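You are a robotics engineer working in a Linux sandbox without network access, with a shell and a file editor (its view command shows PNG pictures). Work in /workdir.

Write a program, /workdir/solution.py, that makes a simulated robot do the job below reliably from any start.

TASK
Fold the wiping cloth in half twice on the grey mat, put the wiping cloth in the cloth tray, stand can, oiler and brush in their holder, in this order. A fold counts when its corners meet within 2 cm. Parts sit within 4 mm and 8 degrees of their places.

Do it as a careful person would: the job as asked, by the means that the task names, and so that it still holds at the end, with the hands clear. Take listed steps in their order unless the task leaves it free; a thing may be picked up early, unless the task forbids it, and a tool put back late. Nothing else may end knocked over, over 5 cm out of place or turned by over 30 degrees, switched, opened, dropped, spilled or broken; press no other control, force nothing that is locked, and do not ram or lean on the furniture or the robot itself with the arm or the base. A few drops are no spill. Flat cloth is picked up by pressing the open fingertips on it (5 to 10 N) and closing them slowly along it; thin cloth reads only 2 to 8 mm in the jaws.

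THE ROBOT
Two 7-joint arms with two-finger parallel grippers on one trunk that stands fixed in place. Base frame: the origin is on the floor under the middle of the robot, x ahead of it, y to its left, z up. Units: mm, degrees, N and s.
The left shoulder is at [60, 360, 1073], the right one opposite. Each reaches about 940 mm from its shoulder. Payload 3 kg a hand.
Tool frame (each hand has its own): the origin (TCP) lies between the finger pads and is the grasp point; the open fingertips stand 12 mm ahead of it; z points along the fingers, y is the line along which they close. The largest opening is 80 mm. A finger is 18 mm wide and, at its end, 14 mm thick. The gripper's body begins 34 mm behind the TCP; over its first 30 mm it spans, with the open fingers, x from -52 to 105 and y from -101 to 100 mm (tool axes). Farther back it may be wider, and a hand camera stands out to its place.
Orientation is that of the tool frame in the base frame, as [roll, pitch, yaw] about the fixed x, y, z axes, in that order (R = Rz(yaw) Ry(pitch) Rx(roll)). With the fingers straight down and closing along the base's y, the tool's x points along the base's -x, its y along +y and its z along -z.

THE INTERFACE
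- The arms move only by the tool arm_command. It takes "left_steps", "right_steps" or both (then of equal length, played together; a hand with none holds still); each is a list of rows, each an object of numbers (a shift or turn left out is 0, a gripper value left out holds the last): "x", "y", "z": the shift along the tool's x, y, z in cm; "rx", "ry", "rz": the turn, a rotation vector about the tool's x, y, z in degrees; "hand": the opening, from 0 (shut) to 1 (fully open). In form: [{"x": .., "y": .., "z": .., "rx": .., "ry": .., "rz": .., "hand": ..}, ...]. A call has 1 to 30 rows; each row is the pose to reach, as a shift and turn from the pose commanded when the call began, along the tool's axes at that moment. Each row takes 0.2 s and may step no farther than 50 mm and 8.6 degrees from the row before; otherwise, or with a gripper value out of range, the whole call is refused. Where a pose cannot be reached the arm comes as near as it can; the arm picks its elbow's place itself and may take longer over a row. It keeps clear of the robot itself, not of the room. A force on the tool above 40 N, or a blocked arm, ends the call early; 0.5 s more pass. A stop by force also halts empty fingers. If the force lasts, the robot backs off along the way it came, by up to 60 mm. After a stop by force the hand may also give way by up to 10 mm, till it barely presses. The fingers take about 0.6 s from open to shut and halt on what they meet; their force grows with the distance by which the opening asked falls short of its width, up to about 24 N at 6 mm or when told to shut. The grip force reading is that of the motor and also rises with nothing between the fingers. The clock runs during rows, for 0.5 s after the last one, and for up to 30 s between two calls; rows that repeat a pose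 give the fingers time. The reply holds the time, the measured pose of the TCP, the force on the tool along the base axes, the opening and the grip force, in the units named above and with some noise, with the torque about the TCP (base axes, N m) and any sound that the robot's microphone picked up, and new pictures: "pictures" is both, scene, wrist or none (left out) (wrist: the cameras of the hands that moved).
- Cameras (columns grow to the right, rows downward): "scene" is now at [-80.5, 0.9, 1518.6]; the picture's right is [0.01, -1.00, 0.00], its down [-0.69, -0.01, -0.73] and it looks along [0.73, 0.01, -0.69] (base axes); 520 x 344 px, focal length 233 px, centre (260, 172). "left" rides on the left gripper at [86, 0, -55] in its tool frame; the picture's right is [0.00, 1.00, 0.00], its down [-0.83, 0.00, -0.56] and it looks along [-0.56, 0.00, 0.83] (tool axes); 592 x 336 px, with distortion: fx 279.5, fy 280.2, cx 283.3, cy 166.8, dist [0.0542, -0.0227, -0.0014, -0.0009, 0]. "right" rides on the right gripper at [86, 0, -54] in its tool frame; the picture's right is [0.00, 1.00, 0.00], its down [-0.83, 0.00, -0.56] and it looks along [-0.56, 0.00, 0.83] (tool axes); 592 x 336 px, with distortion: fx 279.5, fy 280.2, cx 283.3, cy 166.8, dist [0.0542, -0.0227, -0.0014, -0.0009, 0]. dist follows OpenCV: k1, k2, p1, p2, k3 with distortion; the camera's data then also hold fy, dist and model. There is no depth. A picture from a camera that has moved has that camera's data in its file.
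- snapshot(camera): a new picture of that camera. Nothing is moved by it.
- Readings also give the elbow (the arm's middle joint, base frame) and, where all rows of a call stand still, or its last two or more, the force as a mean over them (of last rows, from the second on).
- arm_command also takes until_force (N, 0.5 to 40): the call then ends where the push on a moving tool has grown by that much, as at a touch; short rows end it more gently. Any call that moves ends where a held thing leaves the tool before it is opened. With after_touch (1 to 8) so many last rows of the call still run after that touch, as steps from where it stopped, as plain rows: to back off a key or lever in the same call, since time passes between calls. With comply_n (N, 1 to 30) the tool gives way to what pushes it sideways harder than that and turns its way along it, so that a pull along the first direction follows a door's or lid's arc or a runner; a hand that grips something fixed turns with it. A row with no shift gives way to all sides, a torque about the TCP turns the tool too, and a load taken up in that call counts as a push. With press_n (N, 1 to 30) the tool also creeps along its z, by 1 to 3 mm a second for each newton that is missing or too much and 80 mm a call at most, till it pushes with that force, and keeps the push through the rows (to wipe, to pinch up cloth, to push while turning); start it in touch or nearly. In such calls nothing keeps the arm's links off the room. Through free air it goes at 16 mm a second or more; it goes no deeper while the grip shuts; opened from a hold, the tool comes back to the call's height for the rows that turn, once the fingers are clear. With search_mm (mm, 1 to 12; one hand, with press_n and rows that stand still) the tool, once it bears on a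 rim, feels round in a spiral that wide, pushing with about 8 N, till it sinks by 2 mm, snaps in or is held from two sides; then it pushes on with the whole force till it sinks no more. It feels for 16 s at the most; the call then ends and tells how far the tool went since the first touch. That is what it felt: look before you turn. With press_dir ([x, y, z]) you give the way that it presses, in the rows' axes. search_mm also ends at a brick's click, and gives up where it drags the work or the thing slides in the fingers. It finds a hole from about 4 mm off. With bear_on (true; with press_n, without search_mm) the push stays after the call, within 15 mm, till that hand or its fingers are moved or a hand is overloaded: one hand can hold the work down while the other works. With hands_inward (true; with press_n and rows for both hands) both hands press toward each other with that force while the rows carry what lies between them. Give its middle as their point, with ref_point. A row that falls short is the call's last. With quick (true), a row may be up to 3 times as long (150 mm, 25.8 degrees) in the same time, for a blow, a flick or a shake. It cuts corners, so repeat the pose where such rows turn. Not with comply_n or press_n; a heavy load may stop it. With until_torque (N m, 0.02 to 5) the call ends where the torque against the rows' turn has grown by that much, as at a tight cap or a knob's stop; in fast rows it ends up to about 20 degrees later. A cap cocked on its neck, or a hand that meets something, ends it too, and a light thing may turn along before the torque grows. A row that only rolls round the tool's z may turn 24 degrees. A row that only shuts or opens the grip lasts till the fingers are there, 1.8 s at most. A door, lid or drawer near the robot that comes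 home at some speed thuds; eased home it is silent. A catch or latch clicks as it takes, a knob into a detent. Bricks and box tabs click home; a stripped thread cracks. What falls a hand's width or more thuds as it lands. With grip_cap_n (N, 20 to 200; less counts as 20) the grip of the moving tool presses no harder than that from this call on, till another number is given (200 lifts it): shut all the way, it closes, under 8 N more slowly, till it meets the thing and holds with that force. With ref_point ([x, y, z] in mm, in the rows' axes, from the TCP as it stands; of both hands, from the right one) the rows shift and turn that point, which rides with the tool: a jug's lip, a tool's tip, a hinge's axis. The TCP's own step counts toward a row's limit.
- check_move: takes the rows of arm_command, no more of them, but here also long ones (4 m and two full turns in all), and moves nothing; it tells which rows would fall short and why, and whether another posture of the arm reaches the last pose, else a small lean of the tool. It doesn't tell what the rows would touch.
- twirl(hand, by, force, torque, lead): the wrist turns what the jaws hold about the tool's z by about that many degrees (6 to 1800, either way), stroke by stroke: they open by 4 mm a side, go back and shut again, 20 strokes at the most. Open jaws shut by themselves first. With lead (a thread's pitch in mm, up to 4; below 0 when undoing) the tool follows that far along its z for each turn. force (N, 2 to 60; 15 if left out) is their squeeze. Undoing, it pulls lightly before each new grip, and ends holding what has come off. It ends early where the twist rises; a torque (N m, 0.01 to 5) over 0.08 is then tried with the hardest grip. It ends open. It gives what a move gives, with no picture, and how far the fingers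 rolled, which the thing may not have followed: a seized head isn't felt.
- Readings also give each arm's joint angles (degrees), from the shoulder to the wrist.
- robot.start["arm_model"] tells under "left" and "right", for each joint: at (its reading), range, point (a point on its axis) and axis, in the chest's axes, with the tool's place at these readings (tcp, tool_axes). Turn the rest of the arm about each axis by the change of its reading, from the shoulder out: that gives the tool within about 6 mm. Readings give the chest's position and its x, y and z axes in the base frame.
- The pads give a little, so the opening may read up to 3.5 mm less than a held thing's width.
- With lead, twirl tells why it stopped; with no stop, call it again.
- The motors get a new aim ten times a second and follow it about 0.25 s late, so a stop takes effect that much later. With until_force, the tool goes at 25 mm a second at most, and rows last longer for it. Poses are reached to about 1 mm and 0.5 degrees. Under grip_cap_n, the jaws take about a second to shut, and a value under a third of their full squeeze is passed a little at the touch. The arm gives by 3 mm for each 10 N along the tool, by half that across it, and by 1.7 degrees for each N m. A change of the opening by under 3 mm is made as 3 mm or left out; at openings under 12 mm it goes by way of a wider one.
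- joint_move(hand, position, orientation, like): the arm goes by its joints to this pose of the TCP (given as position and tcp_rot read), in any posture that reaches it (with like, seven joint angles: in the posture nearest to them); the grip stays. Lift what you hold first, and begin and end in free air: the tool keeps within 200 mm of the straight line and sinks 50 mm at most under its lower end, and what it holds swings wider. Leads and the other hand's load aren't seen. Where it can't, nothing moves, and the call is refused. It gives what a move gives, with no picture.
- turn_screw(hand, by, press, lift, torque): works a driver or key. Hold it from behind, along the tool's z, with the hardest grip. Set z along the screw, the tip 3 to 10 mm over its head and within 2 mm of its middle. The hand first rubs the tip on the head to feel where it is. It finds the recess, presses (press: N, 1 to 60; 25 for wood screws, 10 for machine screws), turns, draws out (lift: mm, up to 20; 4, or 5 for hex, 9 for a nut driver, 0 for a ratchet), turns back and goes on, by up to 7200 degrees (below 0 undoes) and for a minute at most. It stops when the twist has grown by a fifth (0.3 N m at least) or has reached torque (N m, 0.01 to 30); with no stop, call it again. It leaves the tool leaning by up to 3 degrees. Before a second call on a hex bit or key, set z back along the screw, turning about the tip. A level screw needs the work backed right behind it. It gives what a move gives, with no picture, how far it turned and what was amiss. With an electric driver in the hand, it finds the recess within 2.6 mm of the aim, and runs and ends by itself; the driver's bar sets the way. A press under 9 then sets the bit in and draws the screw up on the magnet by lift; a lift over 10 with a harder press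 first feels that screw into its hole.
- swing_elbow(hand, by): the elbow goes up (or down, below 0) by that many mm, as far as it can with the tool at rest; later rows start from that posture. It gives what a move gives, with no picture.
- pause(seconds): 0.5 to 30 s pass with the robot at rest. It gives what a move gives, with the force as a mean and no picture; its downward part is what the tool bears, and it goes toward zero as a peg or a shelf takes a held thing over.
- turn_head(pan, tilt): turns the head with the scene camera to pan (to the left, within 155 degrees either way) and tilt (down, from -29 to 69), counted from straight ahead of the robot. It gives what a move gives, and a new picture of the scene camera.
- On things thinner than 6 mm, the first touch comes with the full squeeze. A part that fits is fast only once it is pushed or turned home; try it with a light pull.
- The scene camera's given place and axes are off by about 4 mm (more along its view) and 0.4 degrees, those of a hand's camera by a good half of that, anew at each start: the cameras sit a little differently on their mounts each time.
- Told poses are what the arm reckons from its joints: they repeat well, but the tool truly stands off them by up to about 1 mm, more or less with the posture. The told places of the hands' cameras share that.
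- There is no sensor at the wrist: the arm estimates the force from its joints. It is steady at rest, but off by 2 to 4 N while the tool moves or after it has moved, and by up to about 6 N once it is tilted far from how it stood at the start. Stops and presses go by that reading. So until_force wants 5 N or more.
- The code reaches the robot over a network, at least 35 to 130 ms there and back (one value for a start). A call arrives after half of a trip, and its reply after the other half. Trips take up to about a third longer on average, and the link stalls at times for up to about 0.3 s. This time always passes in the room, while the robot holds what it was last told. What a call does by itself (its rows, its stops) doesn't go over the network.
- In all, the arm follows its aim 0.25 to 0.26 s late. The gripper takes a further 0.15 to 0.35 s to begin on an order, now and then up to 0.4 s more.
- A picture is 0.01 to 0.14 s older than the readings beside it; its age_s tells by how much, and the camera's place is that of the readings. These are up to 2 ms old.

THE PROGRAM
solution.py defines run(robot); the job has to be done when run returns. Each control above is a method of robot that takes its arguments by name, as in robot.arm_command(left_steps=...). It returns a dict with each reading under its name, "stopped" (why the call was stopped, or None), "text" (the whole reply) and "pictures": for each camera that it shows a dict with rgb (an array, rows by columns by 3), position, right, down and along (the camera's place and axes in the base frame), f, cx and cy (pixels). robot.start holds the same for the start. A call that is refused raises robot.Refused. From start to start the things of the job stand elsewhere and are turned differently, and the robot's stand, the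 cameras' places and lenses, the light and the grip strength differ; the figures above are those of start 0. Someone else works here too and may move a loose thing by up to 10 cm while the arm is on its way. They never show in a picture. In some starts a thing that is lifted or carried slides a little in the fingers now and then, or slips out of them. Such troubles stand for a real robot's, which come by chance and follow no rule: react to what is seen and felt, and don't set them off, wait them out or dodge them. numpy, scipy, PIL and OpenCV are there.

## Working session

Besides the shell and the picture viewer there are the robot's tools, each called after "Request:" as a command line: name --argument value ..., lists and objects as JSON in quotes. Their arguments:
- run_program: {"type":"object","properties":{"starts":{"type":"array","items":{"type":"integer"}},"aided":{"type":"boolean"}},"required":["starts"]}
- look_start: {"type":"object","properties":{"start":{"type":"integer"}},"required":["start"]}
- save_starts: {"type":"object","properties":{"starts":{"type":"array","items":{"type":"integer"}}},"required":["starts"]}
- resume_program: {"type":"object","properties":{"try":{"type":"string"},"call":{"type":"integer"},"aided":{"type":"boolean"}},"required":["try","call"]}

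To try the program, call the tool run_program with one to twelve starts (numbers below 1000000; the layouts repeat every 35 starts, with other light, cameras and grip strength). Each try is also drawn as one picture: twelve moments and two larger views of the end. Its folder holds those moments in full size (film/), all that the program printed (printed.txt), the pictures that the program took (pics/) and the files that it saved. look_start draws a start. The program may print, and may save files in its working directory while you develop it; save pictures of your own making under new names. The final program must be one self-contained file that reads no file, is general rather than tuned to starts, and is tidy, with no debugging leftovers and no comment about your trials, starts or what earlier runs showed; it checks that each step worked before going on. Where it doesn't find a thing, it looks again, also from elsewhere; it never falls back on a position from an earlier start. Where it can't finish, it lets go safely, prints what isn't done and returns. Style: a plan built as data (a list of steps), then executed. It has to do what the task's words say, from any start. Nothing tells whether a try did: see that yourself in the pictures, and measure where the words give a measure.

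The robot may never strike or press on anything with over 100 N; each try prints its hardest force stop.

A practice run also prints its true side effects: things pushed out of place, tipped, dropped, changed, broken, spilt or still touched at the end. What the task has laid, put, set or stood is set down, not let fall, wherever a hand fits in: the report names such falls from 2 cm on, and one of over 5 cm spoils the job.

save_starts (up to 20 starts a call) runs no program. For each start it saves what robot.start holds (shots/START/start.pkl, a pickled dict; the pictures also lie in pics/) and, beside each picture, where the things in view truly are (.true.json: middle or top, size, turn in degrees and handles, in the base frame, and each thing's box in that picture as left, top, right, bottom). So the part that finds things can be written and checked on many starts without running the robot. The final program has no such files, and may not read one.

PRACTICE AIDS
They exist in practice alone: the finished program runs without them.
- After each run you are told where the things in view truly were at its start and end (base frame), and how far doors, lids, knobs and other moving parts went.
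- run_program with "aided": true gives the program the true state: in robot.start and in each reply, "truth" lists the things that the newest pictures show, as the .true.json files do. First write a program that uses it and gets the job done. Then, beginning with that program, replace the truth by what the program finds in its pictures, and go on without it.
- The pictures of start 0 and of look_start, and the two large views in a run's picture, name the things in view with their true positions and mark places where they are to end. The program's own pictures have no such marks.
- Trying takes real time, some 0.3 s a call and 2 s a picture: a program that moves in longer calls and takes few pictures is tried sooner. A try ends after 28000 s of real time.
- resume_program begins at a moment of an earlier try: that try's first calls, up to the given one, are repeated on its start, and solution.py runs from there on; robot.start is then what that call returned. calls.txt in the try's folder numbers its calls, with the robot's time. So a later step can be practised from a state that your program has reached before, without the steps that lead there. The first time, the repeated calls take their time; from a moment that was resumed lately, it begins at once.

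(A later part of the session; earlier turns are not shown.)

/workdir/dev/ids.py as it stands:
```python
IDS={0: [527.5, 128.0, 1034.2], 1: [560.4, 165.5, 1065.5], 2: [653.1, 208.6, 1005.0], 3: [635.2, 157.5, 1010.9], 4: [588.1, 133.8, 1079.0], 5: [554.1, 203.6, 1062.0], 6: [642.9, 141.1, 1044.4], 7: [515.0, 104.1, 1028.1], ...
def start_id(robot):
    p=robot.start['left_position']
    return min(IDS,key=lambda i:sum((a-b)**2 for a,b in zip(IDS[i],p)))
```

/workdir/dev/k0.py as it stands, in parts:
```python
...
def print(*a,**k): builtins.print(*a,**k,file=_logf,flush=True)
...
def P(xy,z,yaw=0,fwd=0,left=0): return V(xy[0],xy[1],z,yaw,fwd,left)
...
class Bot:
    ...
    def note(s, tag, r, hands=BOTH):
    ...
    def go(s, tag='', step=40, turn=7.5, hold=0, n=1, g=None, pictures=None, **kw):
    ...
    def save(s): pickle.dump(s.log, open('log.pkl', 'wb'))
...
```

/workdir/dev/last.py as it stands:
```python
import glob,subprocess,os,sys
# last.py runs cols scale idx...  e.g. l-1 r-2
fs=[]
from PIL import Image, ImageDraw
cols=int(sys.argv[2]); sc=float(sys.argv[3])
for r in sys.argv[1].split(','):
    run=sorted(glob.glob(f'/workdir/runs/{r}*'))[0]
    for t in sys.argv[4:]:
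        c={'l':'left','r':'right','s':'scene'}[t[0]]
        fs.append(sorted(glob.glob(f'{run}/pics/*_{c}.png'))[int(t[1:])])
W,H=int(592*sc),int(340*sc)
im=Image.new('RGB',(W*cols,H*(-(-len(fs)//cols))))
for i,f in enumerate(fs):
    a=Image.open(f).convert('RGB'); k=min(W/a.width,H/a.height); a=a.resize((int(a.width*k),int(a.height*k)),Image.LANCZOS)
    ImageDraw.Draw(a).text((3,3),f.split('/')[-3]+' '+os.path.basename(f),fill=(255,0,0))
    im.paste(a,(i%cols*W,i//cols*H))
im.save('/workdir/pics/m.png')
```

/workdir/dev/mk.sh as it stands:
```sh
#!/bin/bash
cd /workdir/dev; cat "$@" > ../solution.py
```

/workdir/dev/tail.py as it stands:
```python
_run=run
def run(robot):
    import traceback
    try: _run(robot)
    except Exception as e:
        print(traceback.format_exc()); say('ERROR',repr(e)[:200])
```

Request:
run_program --starts '[0,1,2,3,4,5,6,7,8,9]' --aided true

```text
start 0: the program ran to its end; ended at 130 s after 53 calls; force stops 0; side effects: none; picture: runs/015_start0/film.png
truly, at the start (base frame, mm): wiping cloth middle [765.0, 195.0, 742.0], its own corners [[604.0, 327.0, 741.0], [633.0, 33.0, 741.0], [926.0, 79.0, 741.0], [899.0, 343.0, 741.0]], 95% lying open; grey mat top [760.0, 200.0, 740.0], turned -90.0 degrees; cloth tray top [818.0, -135.0, 744.0], turned -90.0 degrees; cleaner can middle [654.0, -308.0, 802.0], turned -65.0 degrees; oiler middle [858.0, -324.0, 792.0], turned -79.0 degrees; dusting brush middle [785.0, -331.0, 799.0], turned -78.0 degrees
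truly, at the end (base frame, mm): wiping cloth middle [812.0, -124.0, 748.0], its own corners [[740.0, -58.0, 750.0], [746.0, -49.0, 745.0], [747.0, -51.0, 747.0], [747.0, -46.0, 748.0]], 25% lying open; grey mat top [760.0, 200.0, 740.0], turned -90.0 degrees; cloth tray top [818.0, -135.0, 744.0], turned -90.0 degrees; cleaner can middle [654.0, -308.0, 802.0], turned -65.0 degrees; oiler middle [858.0, -324.0, 792.0], turned -79.0 degrees; dusting brush middle [785.0, -331.0, 799.0], turned -78.0 degrees; cloth tray middle [818.0, -135.0, 755.0], turned -90.0 degrees
((70, 12, 0), ('side', 50, 12))
4.8/8 5.2/10 > 4.8 4.8 gath 37 30 29 35 hang 126 131 134 134
fold2 [14] 597,21 604,25 601,28 590,27 0.26 762
grab 10.8/23 12 15
tray [14] 740,-58 746,-49 747,-51 747,-46 0.25 771

start 1: the program ran to its end; ended at 136 s after 50 calls; force stops 0; side effects: none; picture: runs/015_start1/film.png
truly, at the start (base frame, mm): wiping cloth middle [765.0, 195.0, 742.0], its own corners [[604.0, 327.0, 741.0], [633.0, 33.0, 741.0], [926.0, 79.0, 741.0], [899.0, 343.0, 741.0]], 95% lying open; grey mat top [760.0, 200.0, 740.0], turned -90.0 degrees; cloth tray top [818.0, -135.0, 744.0], turned -90.0 degrees; cleaner can middle [628.0, -323.0, 802.0], turned -94.0 degrees; oiler middle [731.0, -333.0, 792.0], turned -125.0 degrees; dusting brush middle [849.0, -315.0, 799.0], turned -89.0 degrees; cloth tray middle [818.0, -135.0, 755.0], turned -90.0 degrees
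truly, at the end (base frame, mm): wiping cloth middle [670.0, 92.0, 745.0], its own corners [[595.0, 22.0, 746.0], [606.0, 22.0, 741.0], [603.0, 24.0, 743.0], [597.0, 23.0, 744.0]], 25% lying open; grey mat top [760.0, 200.0, 740.0], turned -90.0 degrees; cloth tray top [818.0, -135.0, 744.0], turned -90.0 degrees; cleaner can middle [628.0, -323.0, 802.0], turned -94.0 degrees; oiler middle [731.0, -333.0, 792.0], turned -125.0 degrees; dusting brush middle [849.0, -315.0, 799.0], turned -89.0 degrees; cloth tray middle [818.0, -135.0, 755.0], turned -90.0 degrees
((70, 28, 7), ('near', 50, 12))
5.4/6 5.1/6 > 5.4 5.1 gath 34 32 30 30 hang 126 132 135 138
fold2 [11] 595,22 606,22 603,24 597,23 0.25 775
SHORT 40 above
SHORT 43 pinch
grab 2.4/0 11 11
tray [11] 595,22 606,22 603,24 597,23 0.25 775

start 2: the program ran to its end; ended at 129 s after 53 calls; force stops 0; side effects: none; picture: runs/015_start2/film.png
truly, at the start (base frame, mm): wiping cloth middle [765.0, 195.0, 742.0], its own corners [[604.0, 327.0, 741.0], [633.0, 33.0, 741.0], [926.0, 79.0, 741.0], [899.0, 343.0, 741.0]], 95% lying open; grey mat top [760.0, 200.0, 740.0], turned -90.0 degrees; cloth tray top [818.0, -135.0, 744.0], turned -90.0 degrees; cleaner can middle [600.0, -264.0, 802.0], turned -120.0 degrees; oiler middle [651.0, -328.0, 792.0], turned -87.0 degrees; dusting brush middle [716.0, -311.0, 799.0], turned -97.0 degrees; cloth tray middle [818.0, -135.0, 755.0], turned -90.0 degrees
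truly, at the end (base frame, mm): wiping cloth middle [811.0, -122.0, 749.0], its own corners [[742.0, -54.0, 750.0], [746.0, -49.0, 745.0], [748.0, -46.0, 747.0], [746.0, -45.0, 749.0]], 25% lying open; grey mat top [760.0, 200.0, 740.0], turned -90.0 degrees; cloth tray top [818.0, -135.0, 744.0], turned -90.0 degrees; cleaner can middle [600.0, -264.0, 802.0], turned -120.0 degrees; oiler middle [651.0, -328.0, 792.0], turned -87.0 degrees; dusting brush middle [716.0, -311.0, 799.0], turned -97.0 degrees; cloth tray middle [818.0, -135.0, 755.0], turned -90.0 degrees
((80, 28, 7), ('side', 44, 10))
4.1/12 5.1/11 > 4.1 5.3 gath 30 31 30 29 hang 128 134 136 136
fold2 [10] 598,21 607,26 602,29 597,23 0.26 774
grab 11.2/21 8 10
tray [10] 742,-54 746,-49 748,-46 746,-45 0.25 776

start 3: the program ran to its end; ended at 126 s after 50 calls; force stops 0; side effects: none; picture: runs/015_start3/film.png
truly, at the start (base frame, mm): wiping cloth middle [765.0, 195.0, 742.0], its own corners [[604.0, 327.0, 741.0], [633.0, 33.0, 741.0], [926.0, 79.0, 741.0], [899.0, 343.0, 741.0]], 95% lying open; grey mat top [760.0, 200.0, 740.0], turned -90.0 degrees; cloth tray top [818.0, -135.0, 744.0], turned -90.0 degrees; cleaner can middle [596.0, -336.0, 802.0], turned -70.0 degrees; oiler middle [828.0, -326.0, 792.0], turned -91.0 degrees; dusting brush middle [704.0, -327.0, 799.0], turned -98.0 degrees; cloth tray middle [818.0, -135.0, 755.0], turned -90.0 degrees
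truly, at the end (base frame, mm): wiping cloth middle [673.0, 94.0, 744.0], its own corners [[607.0, 15.0, 746.0], [607.0, 25.0, 741.0], [604.0, 29.0, 742.0], [598.0, 22.0, 744.0]], 26% lying open; grey mat top [760.0, 200.0, 740.0], turned -90.0 degrees; cloth tray top [818.0, -135.0, 744.0], turned -90.0 degrees; cleaner can middle [596.0, -336.0, 802.0], turned -70.0 degrees; oiler middle [828.0, -326.0, 792.0], turned -91.0 degrees; dusting brush middle [704.0, -327.0, 799.0], turned -98.0 degrees; cloth tray middle [818.0, -135.0, 755.0], turned -90.0 degrees
((80, 34, 9), ('near', 44, 10))
6.0/17 5.5/9 > 6.0 5.2 gath 45 29 28 32 hang 116 133 136 137
fold2 [14] 607,15 607,25 604,29 598,22 0.26 763
SHORT 40 above
SHORT 45 lift
grab 3.1/0 14 14
tray [14] 607,15 607,25 604,29 598,22 0.26 763

start 4: the program ran to its end; ended at 133 s after 54 calls; force stops 0; side effects: none; picture: runs/015_start4/film.png
truly, at the start (base frame, mm): wiping cloth middle [765.0, 195.0, 742.0], its own corners [[604.0, 327.0, 741.0], [633.0, 33.0, 741.0], [926.0, 79.0, 741.0], [899.0, 343.0, 741.0]], 95% lying open; grey mat top [760.0, 200.0, 740.0], turned -90.0 degrees; cloth tray top [818.0, -135.0, 744.0], turned -90.0 degrees; cleaner can middle [586.0, -308.0, 802.0], turned -89.0 degrees; oiler middle [734.0, -287.0, 792.0], turned -116.0 degrees; dusting brush middle [706.0, -337.0, 799.0], turned -56.0 degrees; cloth tray middle [818.0, -135.0, 755.0], turned -90.0 degrees
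truly, at the end (base frame, mm): wiping cloth middle [816.0, -130.0, 749.0], its own corners [[752.0, -53.0, 750.0], [760.0, -48.0, 745.0], [761.0, -47.0, 746.0], [754.0, -52.0, 748.0]], 26% lying open; grey mat top [760.0, 200.0, 740.0], turned -90.0 degrees; cloth tray top [818.0, -135.0, 744.0], turned -90.0 degrees; cleaner can middle [586.0, -308.0, 802.0], turned -89.0 degrees; oiler middle [734.0, -287.0, 792.0], turned -116.0 degrees; dusting brush middle [706.0, -337.0, 799.0], turned -56.0 degrees; cloth tray middle [818.0, -135.0, 755.0], turned -90.0 degrees
((70, 22, 6), ('side', 40, 8, 0))
3.1/43 4.7/11 > 3.1 4.7 gath 33 33 31 29 hang 126 129 134 136
fold2 [14] 593,23 607,23 600,26 596,23 0.26 764
grab 4.2/43 7 10
tray [11] 752,-53 760,-48 761,-47 754,-52 0.26 770

start 5: the program ran to its end; ended at 96 s after 39 calls; force stops 0; side effects: none; picture: runs/015_start5/film.png
truly, at the start (base frame, mm): wiping cloth middle [765.0, 195.0, 742.0], its own corners [[604.0, 327.0, 741.0], [633.0, 33.0, 741.0], [926.0, 79.0, 741.0], [899.0, 343.0, 741.0]], 95% lying open; grey mat top [760.0, 200.0, 740.0], turned -90.0 degrees; cloth tray top [818.0, -135.0, 744.0], turned -90.0 degrees; cleaner can middle [646.0, -328.0, 802.0], turned -85.0 degrees; oiler middle [732.0, -332.0, 792.0], turned -68.0 degrees; dusting brush middle [739.0, -285.0, 799.0], turned -76.0 degrees
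truly, at the end (base frame, mm): wiping cloth middle [656.0, 113.0, 747.0], its own corners [[588.0, 30.0, 741.0], [582.0, 54.0, 742.0], [560.0, 123.0, 742.0], [552.0, 101.0, 741.0]], 29% lying open; grey mat top [760.0, 200.0, 740.0], turned -90.0 degrees; cloth tray top [818.0, -135.0, 744.0], turned -90.0 degrees; cleaner can middle [646.0, -328.0, 802.0], turned -85.0 degrees; oiler middle [732.0, -332.0, 792.0], turned -68.0 degrees; dusting brush middle [739.0, -285.0, 799.0], turned -76.0 degrees; cloth tray middle [818.0, -135.0, 755.0], turned -90.0 degrees
((60, 22, 6), ('near', 40, 8, 0))
4.2/5 11.0/27 > 4.2 11.0 gath 25 19 19 21 hang 133 148 172 172
fold2 [97] 588,30 582,54 560,123 552,101 0.29 768

start 6: the program ran to its end; ended at 127 s after 53 calls; force stops 0; side effects: none; picture: runs/015_start6/film.png
truly, at the start (base frame, mm): wiping cloth middle [765.0, 195.0, 742.0], its own corners [[604.0, 327.0, 741.0], [633.0, 33.0, 741.0], [926.0, 79.0, 741.0], [899.0, 343.0, 741.0]], 95% lying open; grey mat top [760.0, 200.0, 740.0], turned -90.0 degrees; cloth tray top [818.0, -135.0, 744.0], turned -90.0 degrees; cleaner can middle [593.0, -320.0, 802.0], turned -77.0 degrees; oiler middle [790.0, -349.0, 792.0], turned -107.0 degrees; dusting brush middle [780.0, -280.0, 799.0], turned -112.0 degrees; cloth tray middle [818.0, -135.0, 755.0], turned -90.0 degrees
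truly, at the end (base frame, mm): wiping cloth middle [811.0, -124.0, 749.0], its own corners [[744.0, -59.0, 750.0], [742.0, -45.0, 745.0], [747.0, -42.0, 747.0], [744.0, -58.0, 749.0]], 26% lying open; grey mat top [760.0, 200.0, 740.0], turned -90.0 degrees; cloth tray top [818.0, -135.0, 744.0], turned -90.0 degrees; cleaner can middle [593.0, -320.0, 802.0], turned -77.0 degrees; oiler middle [790.0, -349.0, 792.0], turned -107.0 degrees; dusting brush middle [780.0, -280.0, 799.0], turned -112.0 degrees; cloth tray middle [818.0, -135.0, 755.0], turned -90.0 degrees
((60, 12, 0), ('side', 60, 15))
4.5/11 7.5/27 > 4.5 7.5 gath 26 27 26 27 hang 132 133 136 136
fold2 [14] 591,27 604,23 596,29 591,28 0.25 764
grab 5.1/13 14 17
tray [17] 744,-59 742,-45 747,-42 744,-58 0.26 773

start 7: the program ran to its end; ended at 136 s after 50 calls; force stops 0; side effects: none; picture: runs/015_start7/film.png
truly, at the start (base frame, mm): wiping cloth middle [765.0, 195.0, 742.0], its own corners [[604.0, 327.0, 741.0], [633.0, 33.0, 741.0], [926.0, 79.0, 741.0], [899.0, 343.0, 741.0]], 95% lying open; grey mat top [760.0, 200.0, 740.0], turned -90.0 degrees; cloth tray top [818.0, -135.0, 744.0], turned -90.0 degrees; cleaner can middle [611.0, -287.0, 802.0], turned -114.0 degrees; oiler middle [692.0, -314.0, 792.0], turned -59.0 degrees; dusting brush middle [764.0, -346.0, 799.0], turned -54.0 degrees
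truly, at the end (base frame, mm): wiping cloth middle [671.0, 96.0, 744.0], its own corners [[597.0, 23.0, 745.0], [606.0, 29.0, 741.0], [602.0, 32.0, 742.0], [596.0, 24.0, 743.0]], 26% lying open; grey mat top [760.0, 200.0, 740.0], turned -90.0 degrees; cloth tray top [818.0, -135.0, 744.0], turned -90.0 degrees; cleaner can middle [611.0, -287.0, 802.0], turned -114.0 degrees; oiler middle [692.0, -314.0, 792.0], turned -59.0 degrees; dusting brush middle [764.0, -346.0, 799.0], turned -54.0 degrees; cloth tray middle [818.0, -135.0, 755.0], turned -90.0 degrees
((80, 24, 11), ('near', 60, 15))
5.8/7 5.2/6 > 5.8 5.2 gath 31 30 28 29 hang 132 137 139 139
fold2 [11] 597,23 606,29 602,32 596,24 0.26 761
SHORT 40 above
SHORT 43 pinch
grab 2.0/0 11 11
tray [11] 597,23 606,29 602,32 596,24 0.26 761

start 8: the program ran to its end; ended at 130 s after 53 calls; force stops 0; side effects: none; picture: runs/015_start8/film.png
truly, at the start (base frame, mm): wiping cloth middle [765.0, 195.0, 742.0], its own corners [[604.0, 327.0, 741.0], [633.0, 33.0, 741.0], [926.0, 79.0, 741.0], [899.0, 343.0, 741.0]], 95% lying open; grey mat top [760.0, 200.0, 740.0], turned -90.0 degrees; cloth tray top [818.0, -135.0, 744.0], turned -90.0 degrees; cleaner can middle [646.0, -303.0, 802.0], turned -76.0 degrees; oiler middle [798.0, -352.0, 792.0], turned -103.0 degrees; dusting brush middle [818.0, -302.0, 799.0], turned -71.0 degrees; cloth tray middle [818.0, -135.0, 755.0], turned -90.0 degrees
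truly, at the end (base frame, mm): wiping cloth middle [820.0, -128.0, 749.0], its own corners [[746.0, -59.0, 750.0], [754.0, -53.0, 745.0], [754.0, -53.0, 747.0], [750.0, -59.0, 748.0]], 25% lying open; grey mat top [760.0, 200.0, 740.0], turned -90.0 degrees; cloth tray top [818.0, -135.0, 744.0], turned -90.0 degrees; cleaner can middle [646.0, -303.0, 802.0], turned -76.0 degrees; oiler middle [798.0, -352.0, 792.0], turned -103.0 degrees; dusting brush middle [818.0, -302.0, 799.0], turned -71.0 degrees; cloth tray middle [818.0, -135.0, 755.0], turned -90.0 degrees
((74, 28, 5), ('side', 50, 16, 0))
5.1/6 6.2/12 > 5.1 5.5 gath 38 30 30 36 hang 122 133 137 136
fold2 [12] 602,15 607,19 600,23 596,23 0.25 766
grab 5.5/12 9 10
tray [10] 746,-59 754,-53 754,-53 750,-59 0.25 771

start 9: the program ran to its end; ended at 93 s after 39 calls; force stops 0; side effects: none; picture: runs/015_start9/film.png
truly, at the start (base frame, mm): wiping cloth middle [765.0, 195.0, 742.0], its own corners [[604.0, 327.0, 741.0], [633.0, 33.0, 741.0], [926.0, 79.0, 741.0], [899.0, 343.0, 741.0]], 95% lying open; grey mat top [760.0, 200.0, 740.0], turned -90.0 degrees; cloth tray top [818.0, -135.0, 744.0], turned -90.0 degrees; cleaner can middle [641.0, -308.0, 802.0], turned -69.0 degrees; oiler middle [719.0, -327.0, 792.0], turned -75.0 degrees; dusting brush middle [799.0, -278.0, 799.0], turned -113.0 degrees
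truly, at the end (base frame, mm): wiping cloth middle [669.0, 99.0, 744.0], its own corners [[596.0, 26.0, 744.0], [608.0, 24.0, 741.0], [603.0, 28.0, 743.0], [571.0, 56.0, 741.0]], 27% lying open; grey mat top [760.0, 200.0, 740.0], turned -90.0 degrees; cloth tray top [818.0, -135.0, 744.0], turned -90.0 degrees; cleaner can middle [641.0, -308.0, 802.0], turned -69.0 degrees; dusting brush middle [799.0, -278.0, 799.0], turned -113.0 degrees; cloth tray middle [818.0, -135.0, 755.0], turned -90.0 degrees
((64, 28, 7), ('near', 50, 16, 0))
4.5/5 4.2/6 > 4.5 4.2 gath 30 29 27 18 hang 129 132 134 158
fold2 [49] 596,26 608,24 603,28 571,56 0.27 762
```

```bash
cd /workdir; python3 dev/last.py 015_start2,015_start4,015_start8 4 0.75 l-1 r-3 r-2 r-1
```

```text
(no output)
```

View /workdir/pics/m.png

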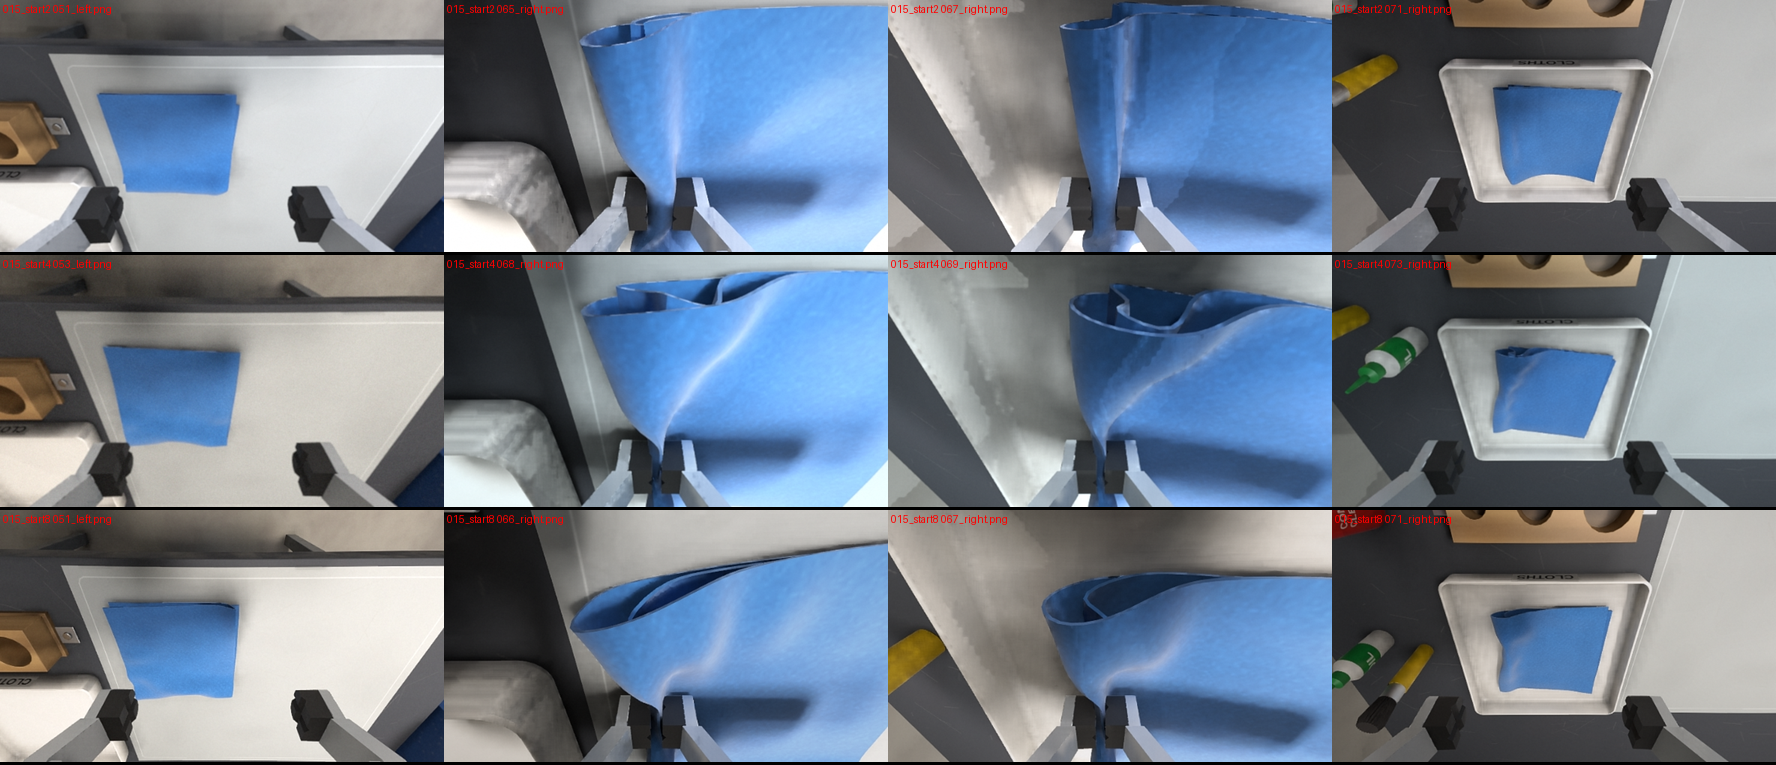

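```bash
cd /workdir/dev; cat > e12.py <<'E'
def run(robot):
    b = Bot(robot); k=start_id(robot)
    b.go('park',left=P((450,420),1050),right=P((450,-480),1050),g=80,pictures='both')
    b.note('head',robot.turn_head(pan=-5,tilt=45))
    for p in [P((640,-135),1000),P((720,-300),1020),P((630,-135),900,0,-20),P((630,-135),900,0),P((630,-135),900,90),P((630,-135),900,180),P((630,-135),900,-90),P((650,-200),930,-90,0,-10),P((780,-200),930,-90,0,-10),P((700,-300),930,0)]:
        b.go('v',right=p,g=80,hold=1,pictures='wrist')
    if k==4:
        b.go('v',right=P((560,-60),1000,0),left=P((560,260),1050,-90,0,-45),g=80,hold=1,pictures='wrist')
        b.go('v',right=P((560,-60),1000,90),left=P((560,260),1050,-90,0,-45),g=80,hold=1,pictures='wrist')
    b.save()
E
./mk.sh k0.py ids.py e12.py tail.py; python3 mock.py 4; python3 -c "
import json
for t in json.load(open('/workdir/shots/4/pics/000_scene.true.json'))['things']: print(t)"
```

```text
{'name': 'wiping cloth', 'centre': [765.0, 195.0, 742.0], 'corners': [[899.0, 343.0, 741.0], [604.0, 327.0, 741.0], [633.0, 33.0, 741.0], [926.0, 79.0, 741.0]], 'top_z': 765.0, 'own_corners': [[604.0, 327.0, 741.0], [633.0, 33.0, 741.0], [926.0, 79.0, 741.0], [899.0, 343.0, 741.0]], 'lies_open': 0.95, 'box': [194, 133, 269, 184]}
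{'name': 'grey mat', 'top': [760.0, 200.0, 740.0], 'size': [420.0, 400.0], 'yaw': -90.0}
{'name': 'cloth tray', 'top': [818.0, -135.0, 744.0], 'size': [210.0, 210.0], 'yaw': -90.0}
{'name': 'cleaner can', 'centre': [586.0, -308.0, 802.0], 'size': [40.0, 40.0, 125.0], 'yaw': -89.0, 'tilt': 0, 'foot_top_z': [740.0, 865.0], 'box': [354, 171, 374, 202]}
{'name': 'oiler', 'centre': [734.0, -287.0, 792.0], 'size': [28.0, 28.0, 104.0], 'yaw': -116.0, 'tilt': 0, 'foot_top_z': [740.0, 844.0], 'box': [345, 151, 355, 172]}
{'name': 'dusting brush', 'centre': [706.0, -337.0, 799.0], 'size': [22.0, 22.0, 118.0], 'yaw': -56.0, 'tilt': 0, 'foot_top_z': [740.0, 858.0], 'box': [359, 151, 373, 177]}
{'name': 'cloth tray', 'centre': [818.0, -135.0, 755.0], 'size': [220.0, 220.0, 30.0], 'yaw': -90.0, 'tilt': 0, 'foot_top_z': [740.0, 770.0], 'box': [284, 133, 340, 173]}
```

Request:
run_program --starts '[4,2]' --aided true

```text
start 4: the program ran to its end; ended at 42 s after 15 calls; force stops 0; side effects: none; picture: runs/016_start4/film.png
truly, at the start (base frame, mm): wiping cloth middle [765.0, 195.0, 742.0], its own corners [[604.0, 327.0, 741.0], [633.0, 33.0, 741.0], [926.0, 79.0, 741.0], [899.0, 343.0, 741.0]], 95% lying open; grey mat top [760.0, 200.0, 740.0], turned -90.0 degrees; cloth tray top [818.0, -135.0, 744.0], turned -90.0 degrees; cleaner can middle [586.0, -308.0, 802.0], turned -89.0 degrees; oiler middle [734.0, -287.0, 792.0], turned -116.0 degrees; dusting brush middle [706.0, -337.0, 799.0], turned -56.0 degrees; cloth tray middle [818.0, -135.0, 755.0], turned -90.0 degrees
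truly, at the end (base frame, mm): wiping cloth middle [765.0, 195.0, 742.0], its own corners [[604.0, 327.0, 741.0], [633.0, 33.0, 741.0], [926.0, 79.0, 741.0], [899.0, 343.0, 741.0]], 95% lying open; grey mat top [760.0, 200.0, 740.0], turned -90.0 degrees; cloth tray top [818.0, -135.0, 744.0], turned -90.0 degrees; cleaner can middle [586.0, -308.0, 802.0], turned -89.0 degrees; oiler middle [734.0, -287.0, 792.0], turned -116.0 degrees; dusting brush middle [706.0, -337.0, 799.0], turned -56.0 degrees; cloth tray middle [818.0, -135.0, 755.0], turned -90.0 degrees

start 2: the program ran to its end; ended at 34 s after 13 calls; force stops 0; side effects: none; picture: runs/016_start2/film.png
truly, at the start (base frame, mm): wiping cloth middle [765.0, 195.0, 742.0], its own corners [[604.0, 327.0, 741.0], [633.0, 33.0, 741.0], [926.0, 79.0, 741.0], [899.0, 343.0, 741.0]], 95% lying open; grey mat top [760.0, 200.0, 740.0], turned -90.0 degrees; cloth tray top [818.0, -135.0, 744.0], turned -90.0 degrees; cleaner can middle [600.0, -264.0, 802.0], turned -120.0 degrees; oiler middle [651.0, -328.0, 792.0], turned -87.0 degrees; dusting brush middle [716.0, -311.0, 799.0], turned -97.0 degrees; cloth tray middle [818.0, -135.0, 755.0], turned -90.0 degrees
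truly, at the end (base frame, mm): wiping cloth middle [765.0, 195.0, 742.0], its own corners [[604.0, 327.0, 741.0], [633.0, 33.0, 741.0], [926.0, 79.0, 741.0], [899.0, 343.0, 741.0]], 95% lying open; grey mat top [760.0, 200.0, 740.0], turned -90.0 degrees; cloth tray top [818.0, -135.0, 744.0], turned -90.0 degrees; cleaner can middle [600.0, -264.0, 802.0], turned -120.0 degrees; oiler middle [651.0, -328.0, 792.0], turned -87.0 degrees; dusting brush middle [716.0, -311.0, 799.0], turned -97.0 degrees; cloth tray middle [818.0, -135.0, 755.0], turned -90.0 degrees
```

```bash
cd /workdir; ls runs | tail -5; ls runs/016_start4/pics runs/016_start2/pics; cat dev/e12.py; cat dev/k0.py
```

```text
015_start7
015_start8
015_start9
016_start2
016_start4
runs/016_start2/pics:
000_left.json
000_left.png
000_right.json
000_right.png
000_scene.json
000_scene.png
001_left.json
001_left.png
001_right.json
001_right.png
001_scene.json
001_scene.png
002_scene.json
002_scene.png
003_right.json
003_right.png
004_right.json
004_right.png
005_right.json
005_right.png
007_right.json
007_right.png
008_right.json
008_right.png
009_right.json
009_right.png
012_right.json
012_right.png
014_right.json
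014_right.png
015_right.json
015_right.png
016_right.json
016_right.png

runs/016_start4/pics:
000_left.json
000_left.png
000_right.json
000_right.png
000_scene.json
000_scene.png
001_left.json
001_left.png
001_right.json
001_right.png
001_scene.json
001_scene.png
002_scene.json
002_scene.png
003_right.json
003_right.png
004_right.json
004_right.png
006_right.json
006_right.png
007_right.json
007_right.png
008_right.json
008_right.png
010_right.json
010_right.png
013_right.json
013_right.png
014_right.json
014_right.png
016_right.json
016_right.png
017_right.json
017_right.png
019_left.json
019_left.png
019_right.json
019_right.png
020_left.json
020_left.png
020_right.json
020_right.png
def run(robot):
    b = Bot(robot); k=start_id(robot)
    b.go('park',left=P((450,420),1050),right=P((450,-480),1050),g=80,pictures='both')
    b.note('head',robot.turn_head(pan=-5,tilt=45))
    for p in [P((640,-135),1000),P((720,-300),1020),P((630,-135),900,0,-20),P((630,-135),900,0),P((630,-135),900,90),P((630,-135),900,180),P((630,-135),900,-90),P((650,-200),930,-90,0,-10),P((780,-200),930,-90,0,-10),P((700,-300),930,0)]:
        b.go('v',right=p,g=80,hold=1,pictures='wrist')
    if k==4:
        b.go('v',right=P((560,-60),1000,0),left=P((560,260),1050,-90,0,-45),g=80,hold=1,pictures='wrist')
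        b.go('v',right=P((560,-60),1000,90),left=P((560,260),1050,-90,0,-45),g=80,hold=1,pictures='wrist')
    b.save()
import time, pickle, json, builtins
import numpy as np, cv2
from scipy.spatial.transform import Rotation as Rot
np.set_printoptions(precision=1, suppress=True, linewidth=200)
_logf=open('log.txt','w')
def print(*a,**k): builtins.print(*a,**k,file=_logf,flush=True)
def say(*a): builtins.print(*a); print(*a)
DOWN = np.diag([-1., 1., -1.])
BOTH=('left','right')
def V(*a): return np.array(a, float)
def unit(v): return v/np.linalg.norm(v)
def angle(v): return np.degrees(np.arctan2(v[1],v[0]))
def P(xy,z,yaw=0,fwd=0,left=0): return V(xy[0],xy[1],z,yaw,fwd,left)
def rotation(p): return Rot.from_euler('zyx',[p[3],-p[4],p[5]],degrees=True).as_matrix()@DOWN
class Bot:
    def __init__(s, robot):
        s.r = robot; s.last = dict(robot.start); s.n = 0; s.t0 = time.time(); s.log = []; s.yaw={'left':0,'right':0}; s.things={}
        s.truth(robot.start)
    def pose(s, h):
        R=Rot.from_euler('xyz', s.last[h+'_tcp_rot'], degrees=True).as_matrix()
        yaw,f,l=Rot.from_matrix(R@DOWN).as_euler('zyx',degrees=True)
        yaw+=360*round((s.yaw[h]-yaw)/360)
        return V(*s.last[h+'_position'],yaw,-f,l)
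    def note(s, tag, r, hands=BOTH):
        s.last = {**s.last, **r}; s.n += 1
        print(f"[{s.n}] {tag} t={r.get('t')} stop={r.get('stopped')}", *[f"| {h[0]} {s.pose(h)} F{r[h+'_ft_force']} o={r[h+'_opening']} g={r[h+'_grasp_force']}" for h in hands if h+'_position' in r])
        extra = [l for l in r['text'].split('\n') if not l.startswith(('left joints', 'right joints', 'stopped in', 't:', 'left_', 'right_', 'chest', 'head', 'pictures'))]
        if extra:
            print('     ', extra)
            if 'reach' in str(extra): say('SHORT',s.n,tag)
        if r.get('stopped') and tag!='touch' and 'left the tool' not in r['stopped']: say('STOP',s.n,tag,r['stopped'].split(': ')[-1][:24])
        if r.get('pictures'): s.truth(r)
        return r
    def truth(s, r):
        s.log.append(dict(r))
        for t in r.get('truth') or []:
            s.things[t['name']]=t
            if t['name'] == 'wiping cloth':
                s.cloth = t
                print('      cloth', [[int(x) for x in c] for c in t['own_corners']],t['centre'],t['lies_open'],t['top_z'])
    def snap(s, cam):
        r = s.r.snapshot(camera=cam); s.n += 1
        print(f'[{s.n}] snap {cam}'); s.truth(r)
        return r['pictures'][cam]
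    def rows(s, h, poses):
        p0 = s.pose(h); R0=rotation(p0); out = []
        for p, g in poses:
            d = R0.T @ (p[:3] - p0[:3]) / 10; w = Rot.from_matrix(R0.T @ rotation(p)).as_rotvec(degrees=True)
            row = dict(zip(('x', 'y', 'z', 'rx', 'ry', 'rz'), map(float, [*d, *w])))
            if g is not None: row['hand'] = float(np.clip(g/80, 0, 1))
            out.append(row)
        return out
    def go(s, tag='', step=40, turn=7.5, hold=0, n=1, g=None, pictures=None, **kw):
        tr = {h: np.atleast_2d(kw.pop(h)) for h in BOTH if h in kw}
        cur = {h: s.pose(h) for h in tr}; out = {h: [] for h in tr}
        for i in range(len(next(iter(tr.values())))):
            m=n
            for h in tr:
                d=tr[h][i]-cur[h]; m=max(m,int(np.ceil(np.linalg.norm(d[:3])/step)),int(np.ceil(np.abs(d[3:]).sum()/turn)))
            for h in tr:
                out[h]+=[(cur[h]+(tr[h][i]-cur[h])*j/m, g[h] if isinstance(g,dict) else g) for j in range(1,m+1)]; cur[h]=tr[h][i]
        for h in tr: out[h] += [out[h][-1]]*hold
        n = len(next(iter(out.values()))); i=0
        while i<n:
            k = -(-(n-i) // 30); size = -(-(n-i) // k)
            a = {h+'_steps': s.rows(h, v[i:i+size]) for h, v in out.items()}
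            if pictures and i+size >= n: a['pictures'] = pictures
            r = s.r.arm_command(**a, **kw); left=r['stopped'] and 'left the tool' in r['stopped']
            i+=int(r['stopped'].split('row ')[1].split()[0].strip(':')) if left else size
            for h,v in out.items(): s.yaw[h]=v[i-1][0][3]
            s.note(tag, r, tuple(tr))
            if r['stopped'] and not left: break
        return r
    def raw(s, tag='', **kw):
        return s.note(tag, s.r.arm_command(**kw), tuple(h for h in BOTH if h+'_steps' in kw))
    def save(s): pickle.dump(s.log, open('log.pkl', 'wb'))
def corners(b): return np.array(b.cloth['own_corners'],float)[:,:2]
def spread(b):
    c=corners(b); return round(max(np.linalg.norm(p-q) for p in c for q in c))
def cloth(b,tag=''): say(tag,' '.join(f'{int(c[0])},{int(c[1])}' for c in b.cloth['own_corners']),b.cloth['lies_open'],int(b.cloth['top_z']))
def rel(b,hands,x=0,y=0,z=0): return {h:b.pose(h)+V(x,y,z,0,0,0) for h in hands}
def press(b,hands,f=7):
    for h in hands: b.raw('touch',until_force=5,**{h+'_steps':[{'z':0.4*i} for i in range(1,8)]})
    return b.raw('press',press_n=f,**{h+'_steps':[{}]*4 for h in hands})
def shut(b,hands,g0,f=7,n=12,pictures=None):
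    rows=[{'hand': float(g)} for g in np.linspace(g0/80,0,n)]+[{'hand':0}]*3
    r=b.raw('pinch',press_n=f,pictures=pictures or 'none',**{h+'_steps':rows for h in hands})
    return [r[h+'_opening'] for h in hands]
def opens(b,hands,g,pictures=None):
    return b.raw('open',pictures=pictures or 'none',**{h+'_steps':[{'hand':g/80}]*3 for h in hands})
def slide(b,p0,a0,path,g=80,f=5,h='left',z=764):
    b.go('above',g=g,hold=1,**{h:[P(p0,z+40,a0),P(p0,z,a0)]})
    press(b,[h],f); z=b.pose(h)[2]
    b.go('slide',step=10,turn=5,press_n=f,**{h:[P(p,z,a) for p,a in path]})
    b.go('up',**rel(b,[h],z=45))
def spine(b,pl,pr,ang,g,f,lean,yc,x0,x1,n=12,tilt=0,pics=None,drop=138,fwd=20):
    u=unit(pl-pr); off=12*np.sin(np.radians(lean)); pl=pl+off*u; pr=pr-off*u
    b.go('above',g=g,hold=1,left=[P(pl+u*d,z,ang-90,0,-lean) for d,z in((30,850),(0,790),(0,763))],right=[P(pr-u*d,z,ang+90,0,lean) for d,z in((30,850),(0,790),(0,763))])
    press(b,BOTH,f); o=shut(b,BOTH,g,f,n=n)
    W=np.linalg.norm((b.pose('left')-b.pose('right'))[:2])-1; H=741+drop
    def both(*pts): return dict(left=[P((x,yc+W/2),z,-90,t,-lean) for x,z,t in pts],right=[P((x,yc-W/2),z,90,t,lean) for x,z,t in pts])
    b.go('lift',step=15,**rel(b,BOTH,z=70))
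    xm=b.pose('left')[0]
    r=b.go('lift',step=15,hold=3,pictures=pics,**both((xm+15,H+15,8),(x0,H+15,fwd))); say('open',o,r['left_opening'],r['right_opening'])
    b.go('lay',step=12,pictures=pics,**both((x0-45,H-15,fwd),(x1+40,778,tilt),(x1,765,tilt)))
    opens(b,BOTH,30)
    b.go('up',step=15,**rel(b,BOTH,x=-8,z=60))
def first(b,x0=770,tilt=10):
    A,B,C,D=corners(b); u=unit(A-B); v=V(u[1],-u[0])
    slide(b,(A+B)/2+50*v,angle(v),[((615,160),0)])
    b.go('view',left=P((600,170),950),g=60,pictures='wrist')
    A,B,C,D=corners(b); u=unit(A+D-B-C); v=V(u[1],-u[0]); ang=angle(v)
    spine(b,(A+D)/2-14*u,(B+C)/2+14*u,ang,40,7,0,160,x0,600,tilt=tilt,drop=150)
    b.go('view',left=P((600,170),950),right=P((560,-120),950,90),g=60,pictures='wrist'); cloth(b,'fold1')
    A,B,C,D=corners(b); u=unit(A+D-B-C); v=V(u[1],-u[0]); ang=angle(v)
    slide(b,(A+B+C+D)/4-v*74,ang,[((700,160),15),((711,150),75),((711,130),90)])
    b.go('view',left=P((711,240),900,-90),g=60,pictures='wrist')
def second(b,g=70,f=10,lean=6,iso=18,iss=18,n=24,bias=0,tilt=10,x0=790):
    A,B,C,D=corners(b); v=-unit(A+D-B-C); u=V(-v[1],v[0]); ang=angle(v)
    p=(A+B+C+D)/4+v*bias
    spine(b,p-iso*u,p-(146-iss)*u,ang,g,f,lean,130,x0,600,n=n,tilt=tilt,pics='wrist',drop=173-g/2)
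    b.go('view',left=P((580,160),900),right=P((560,-120),950,90),g=80,pictures='wrist'); cloth(b,f'fold2 [{spread(b)}]')
```

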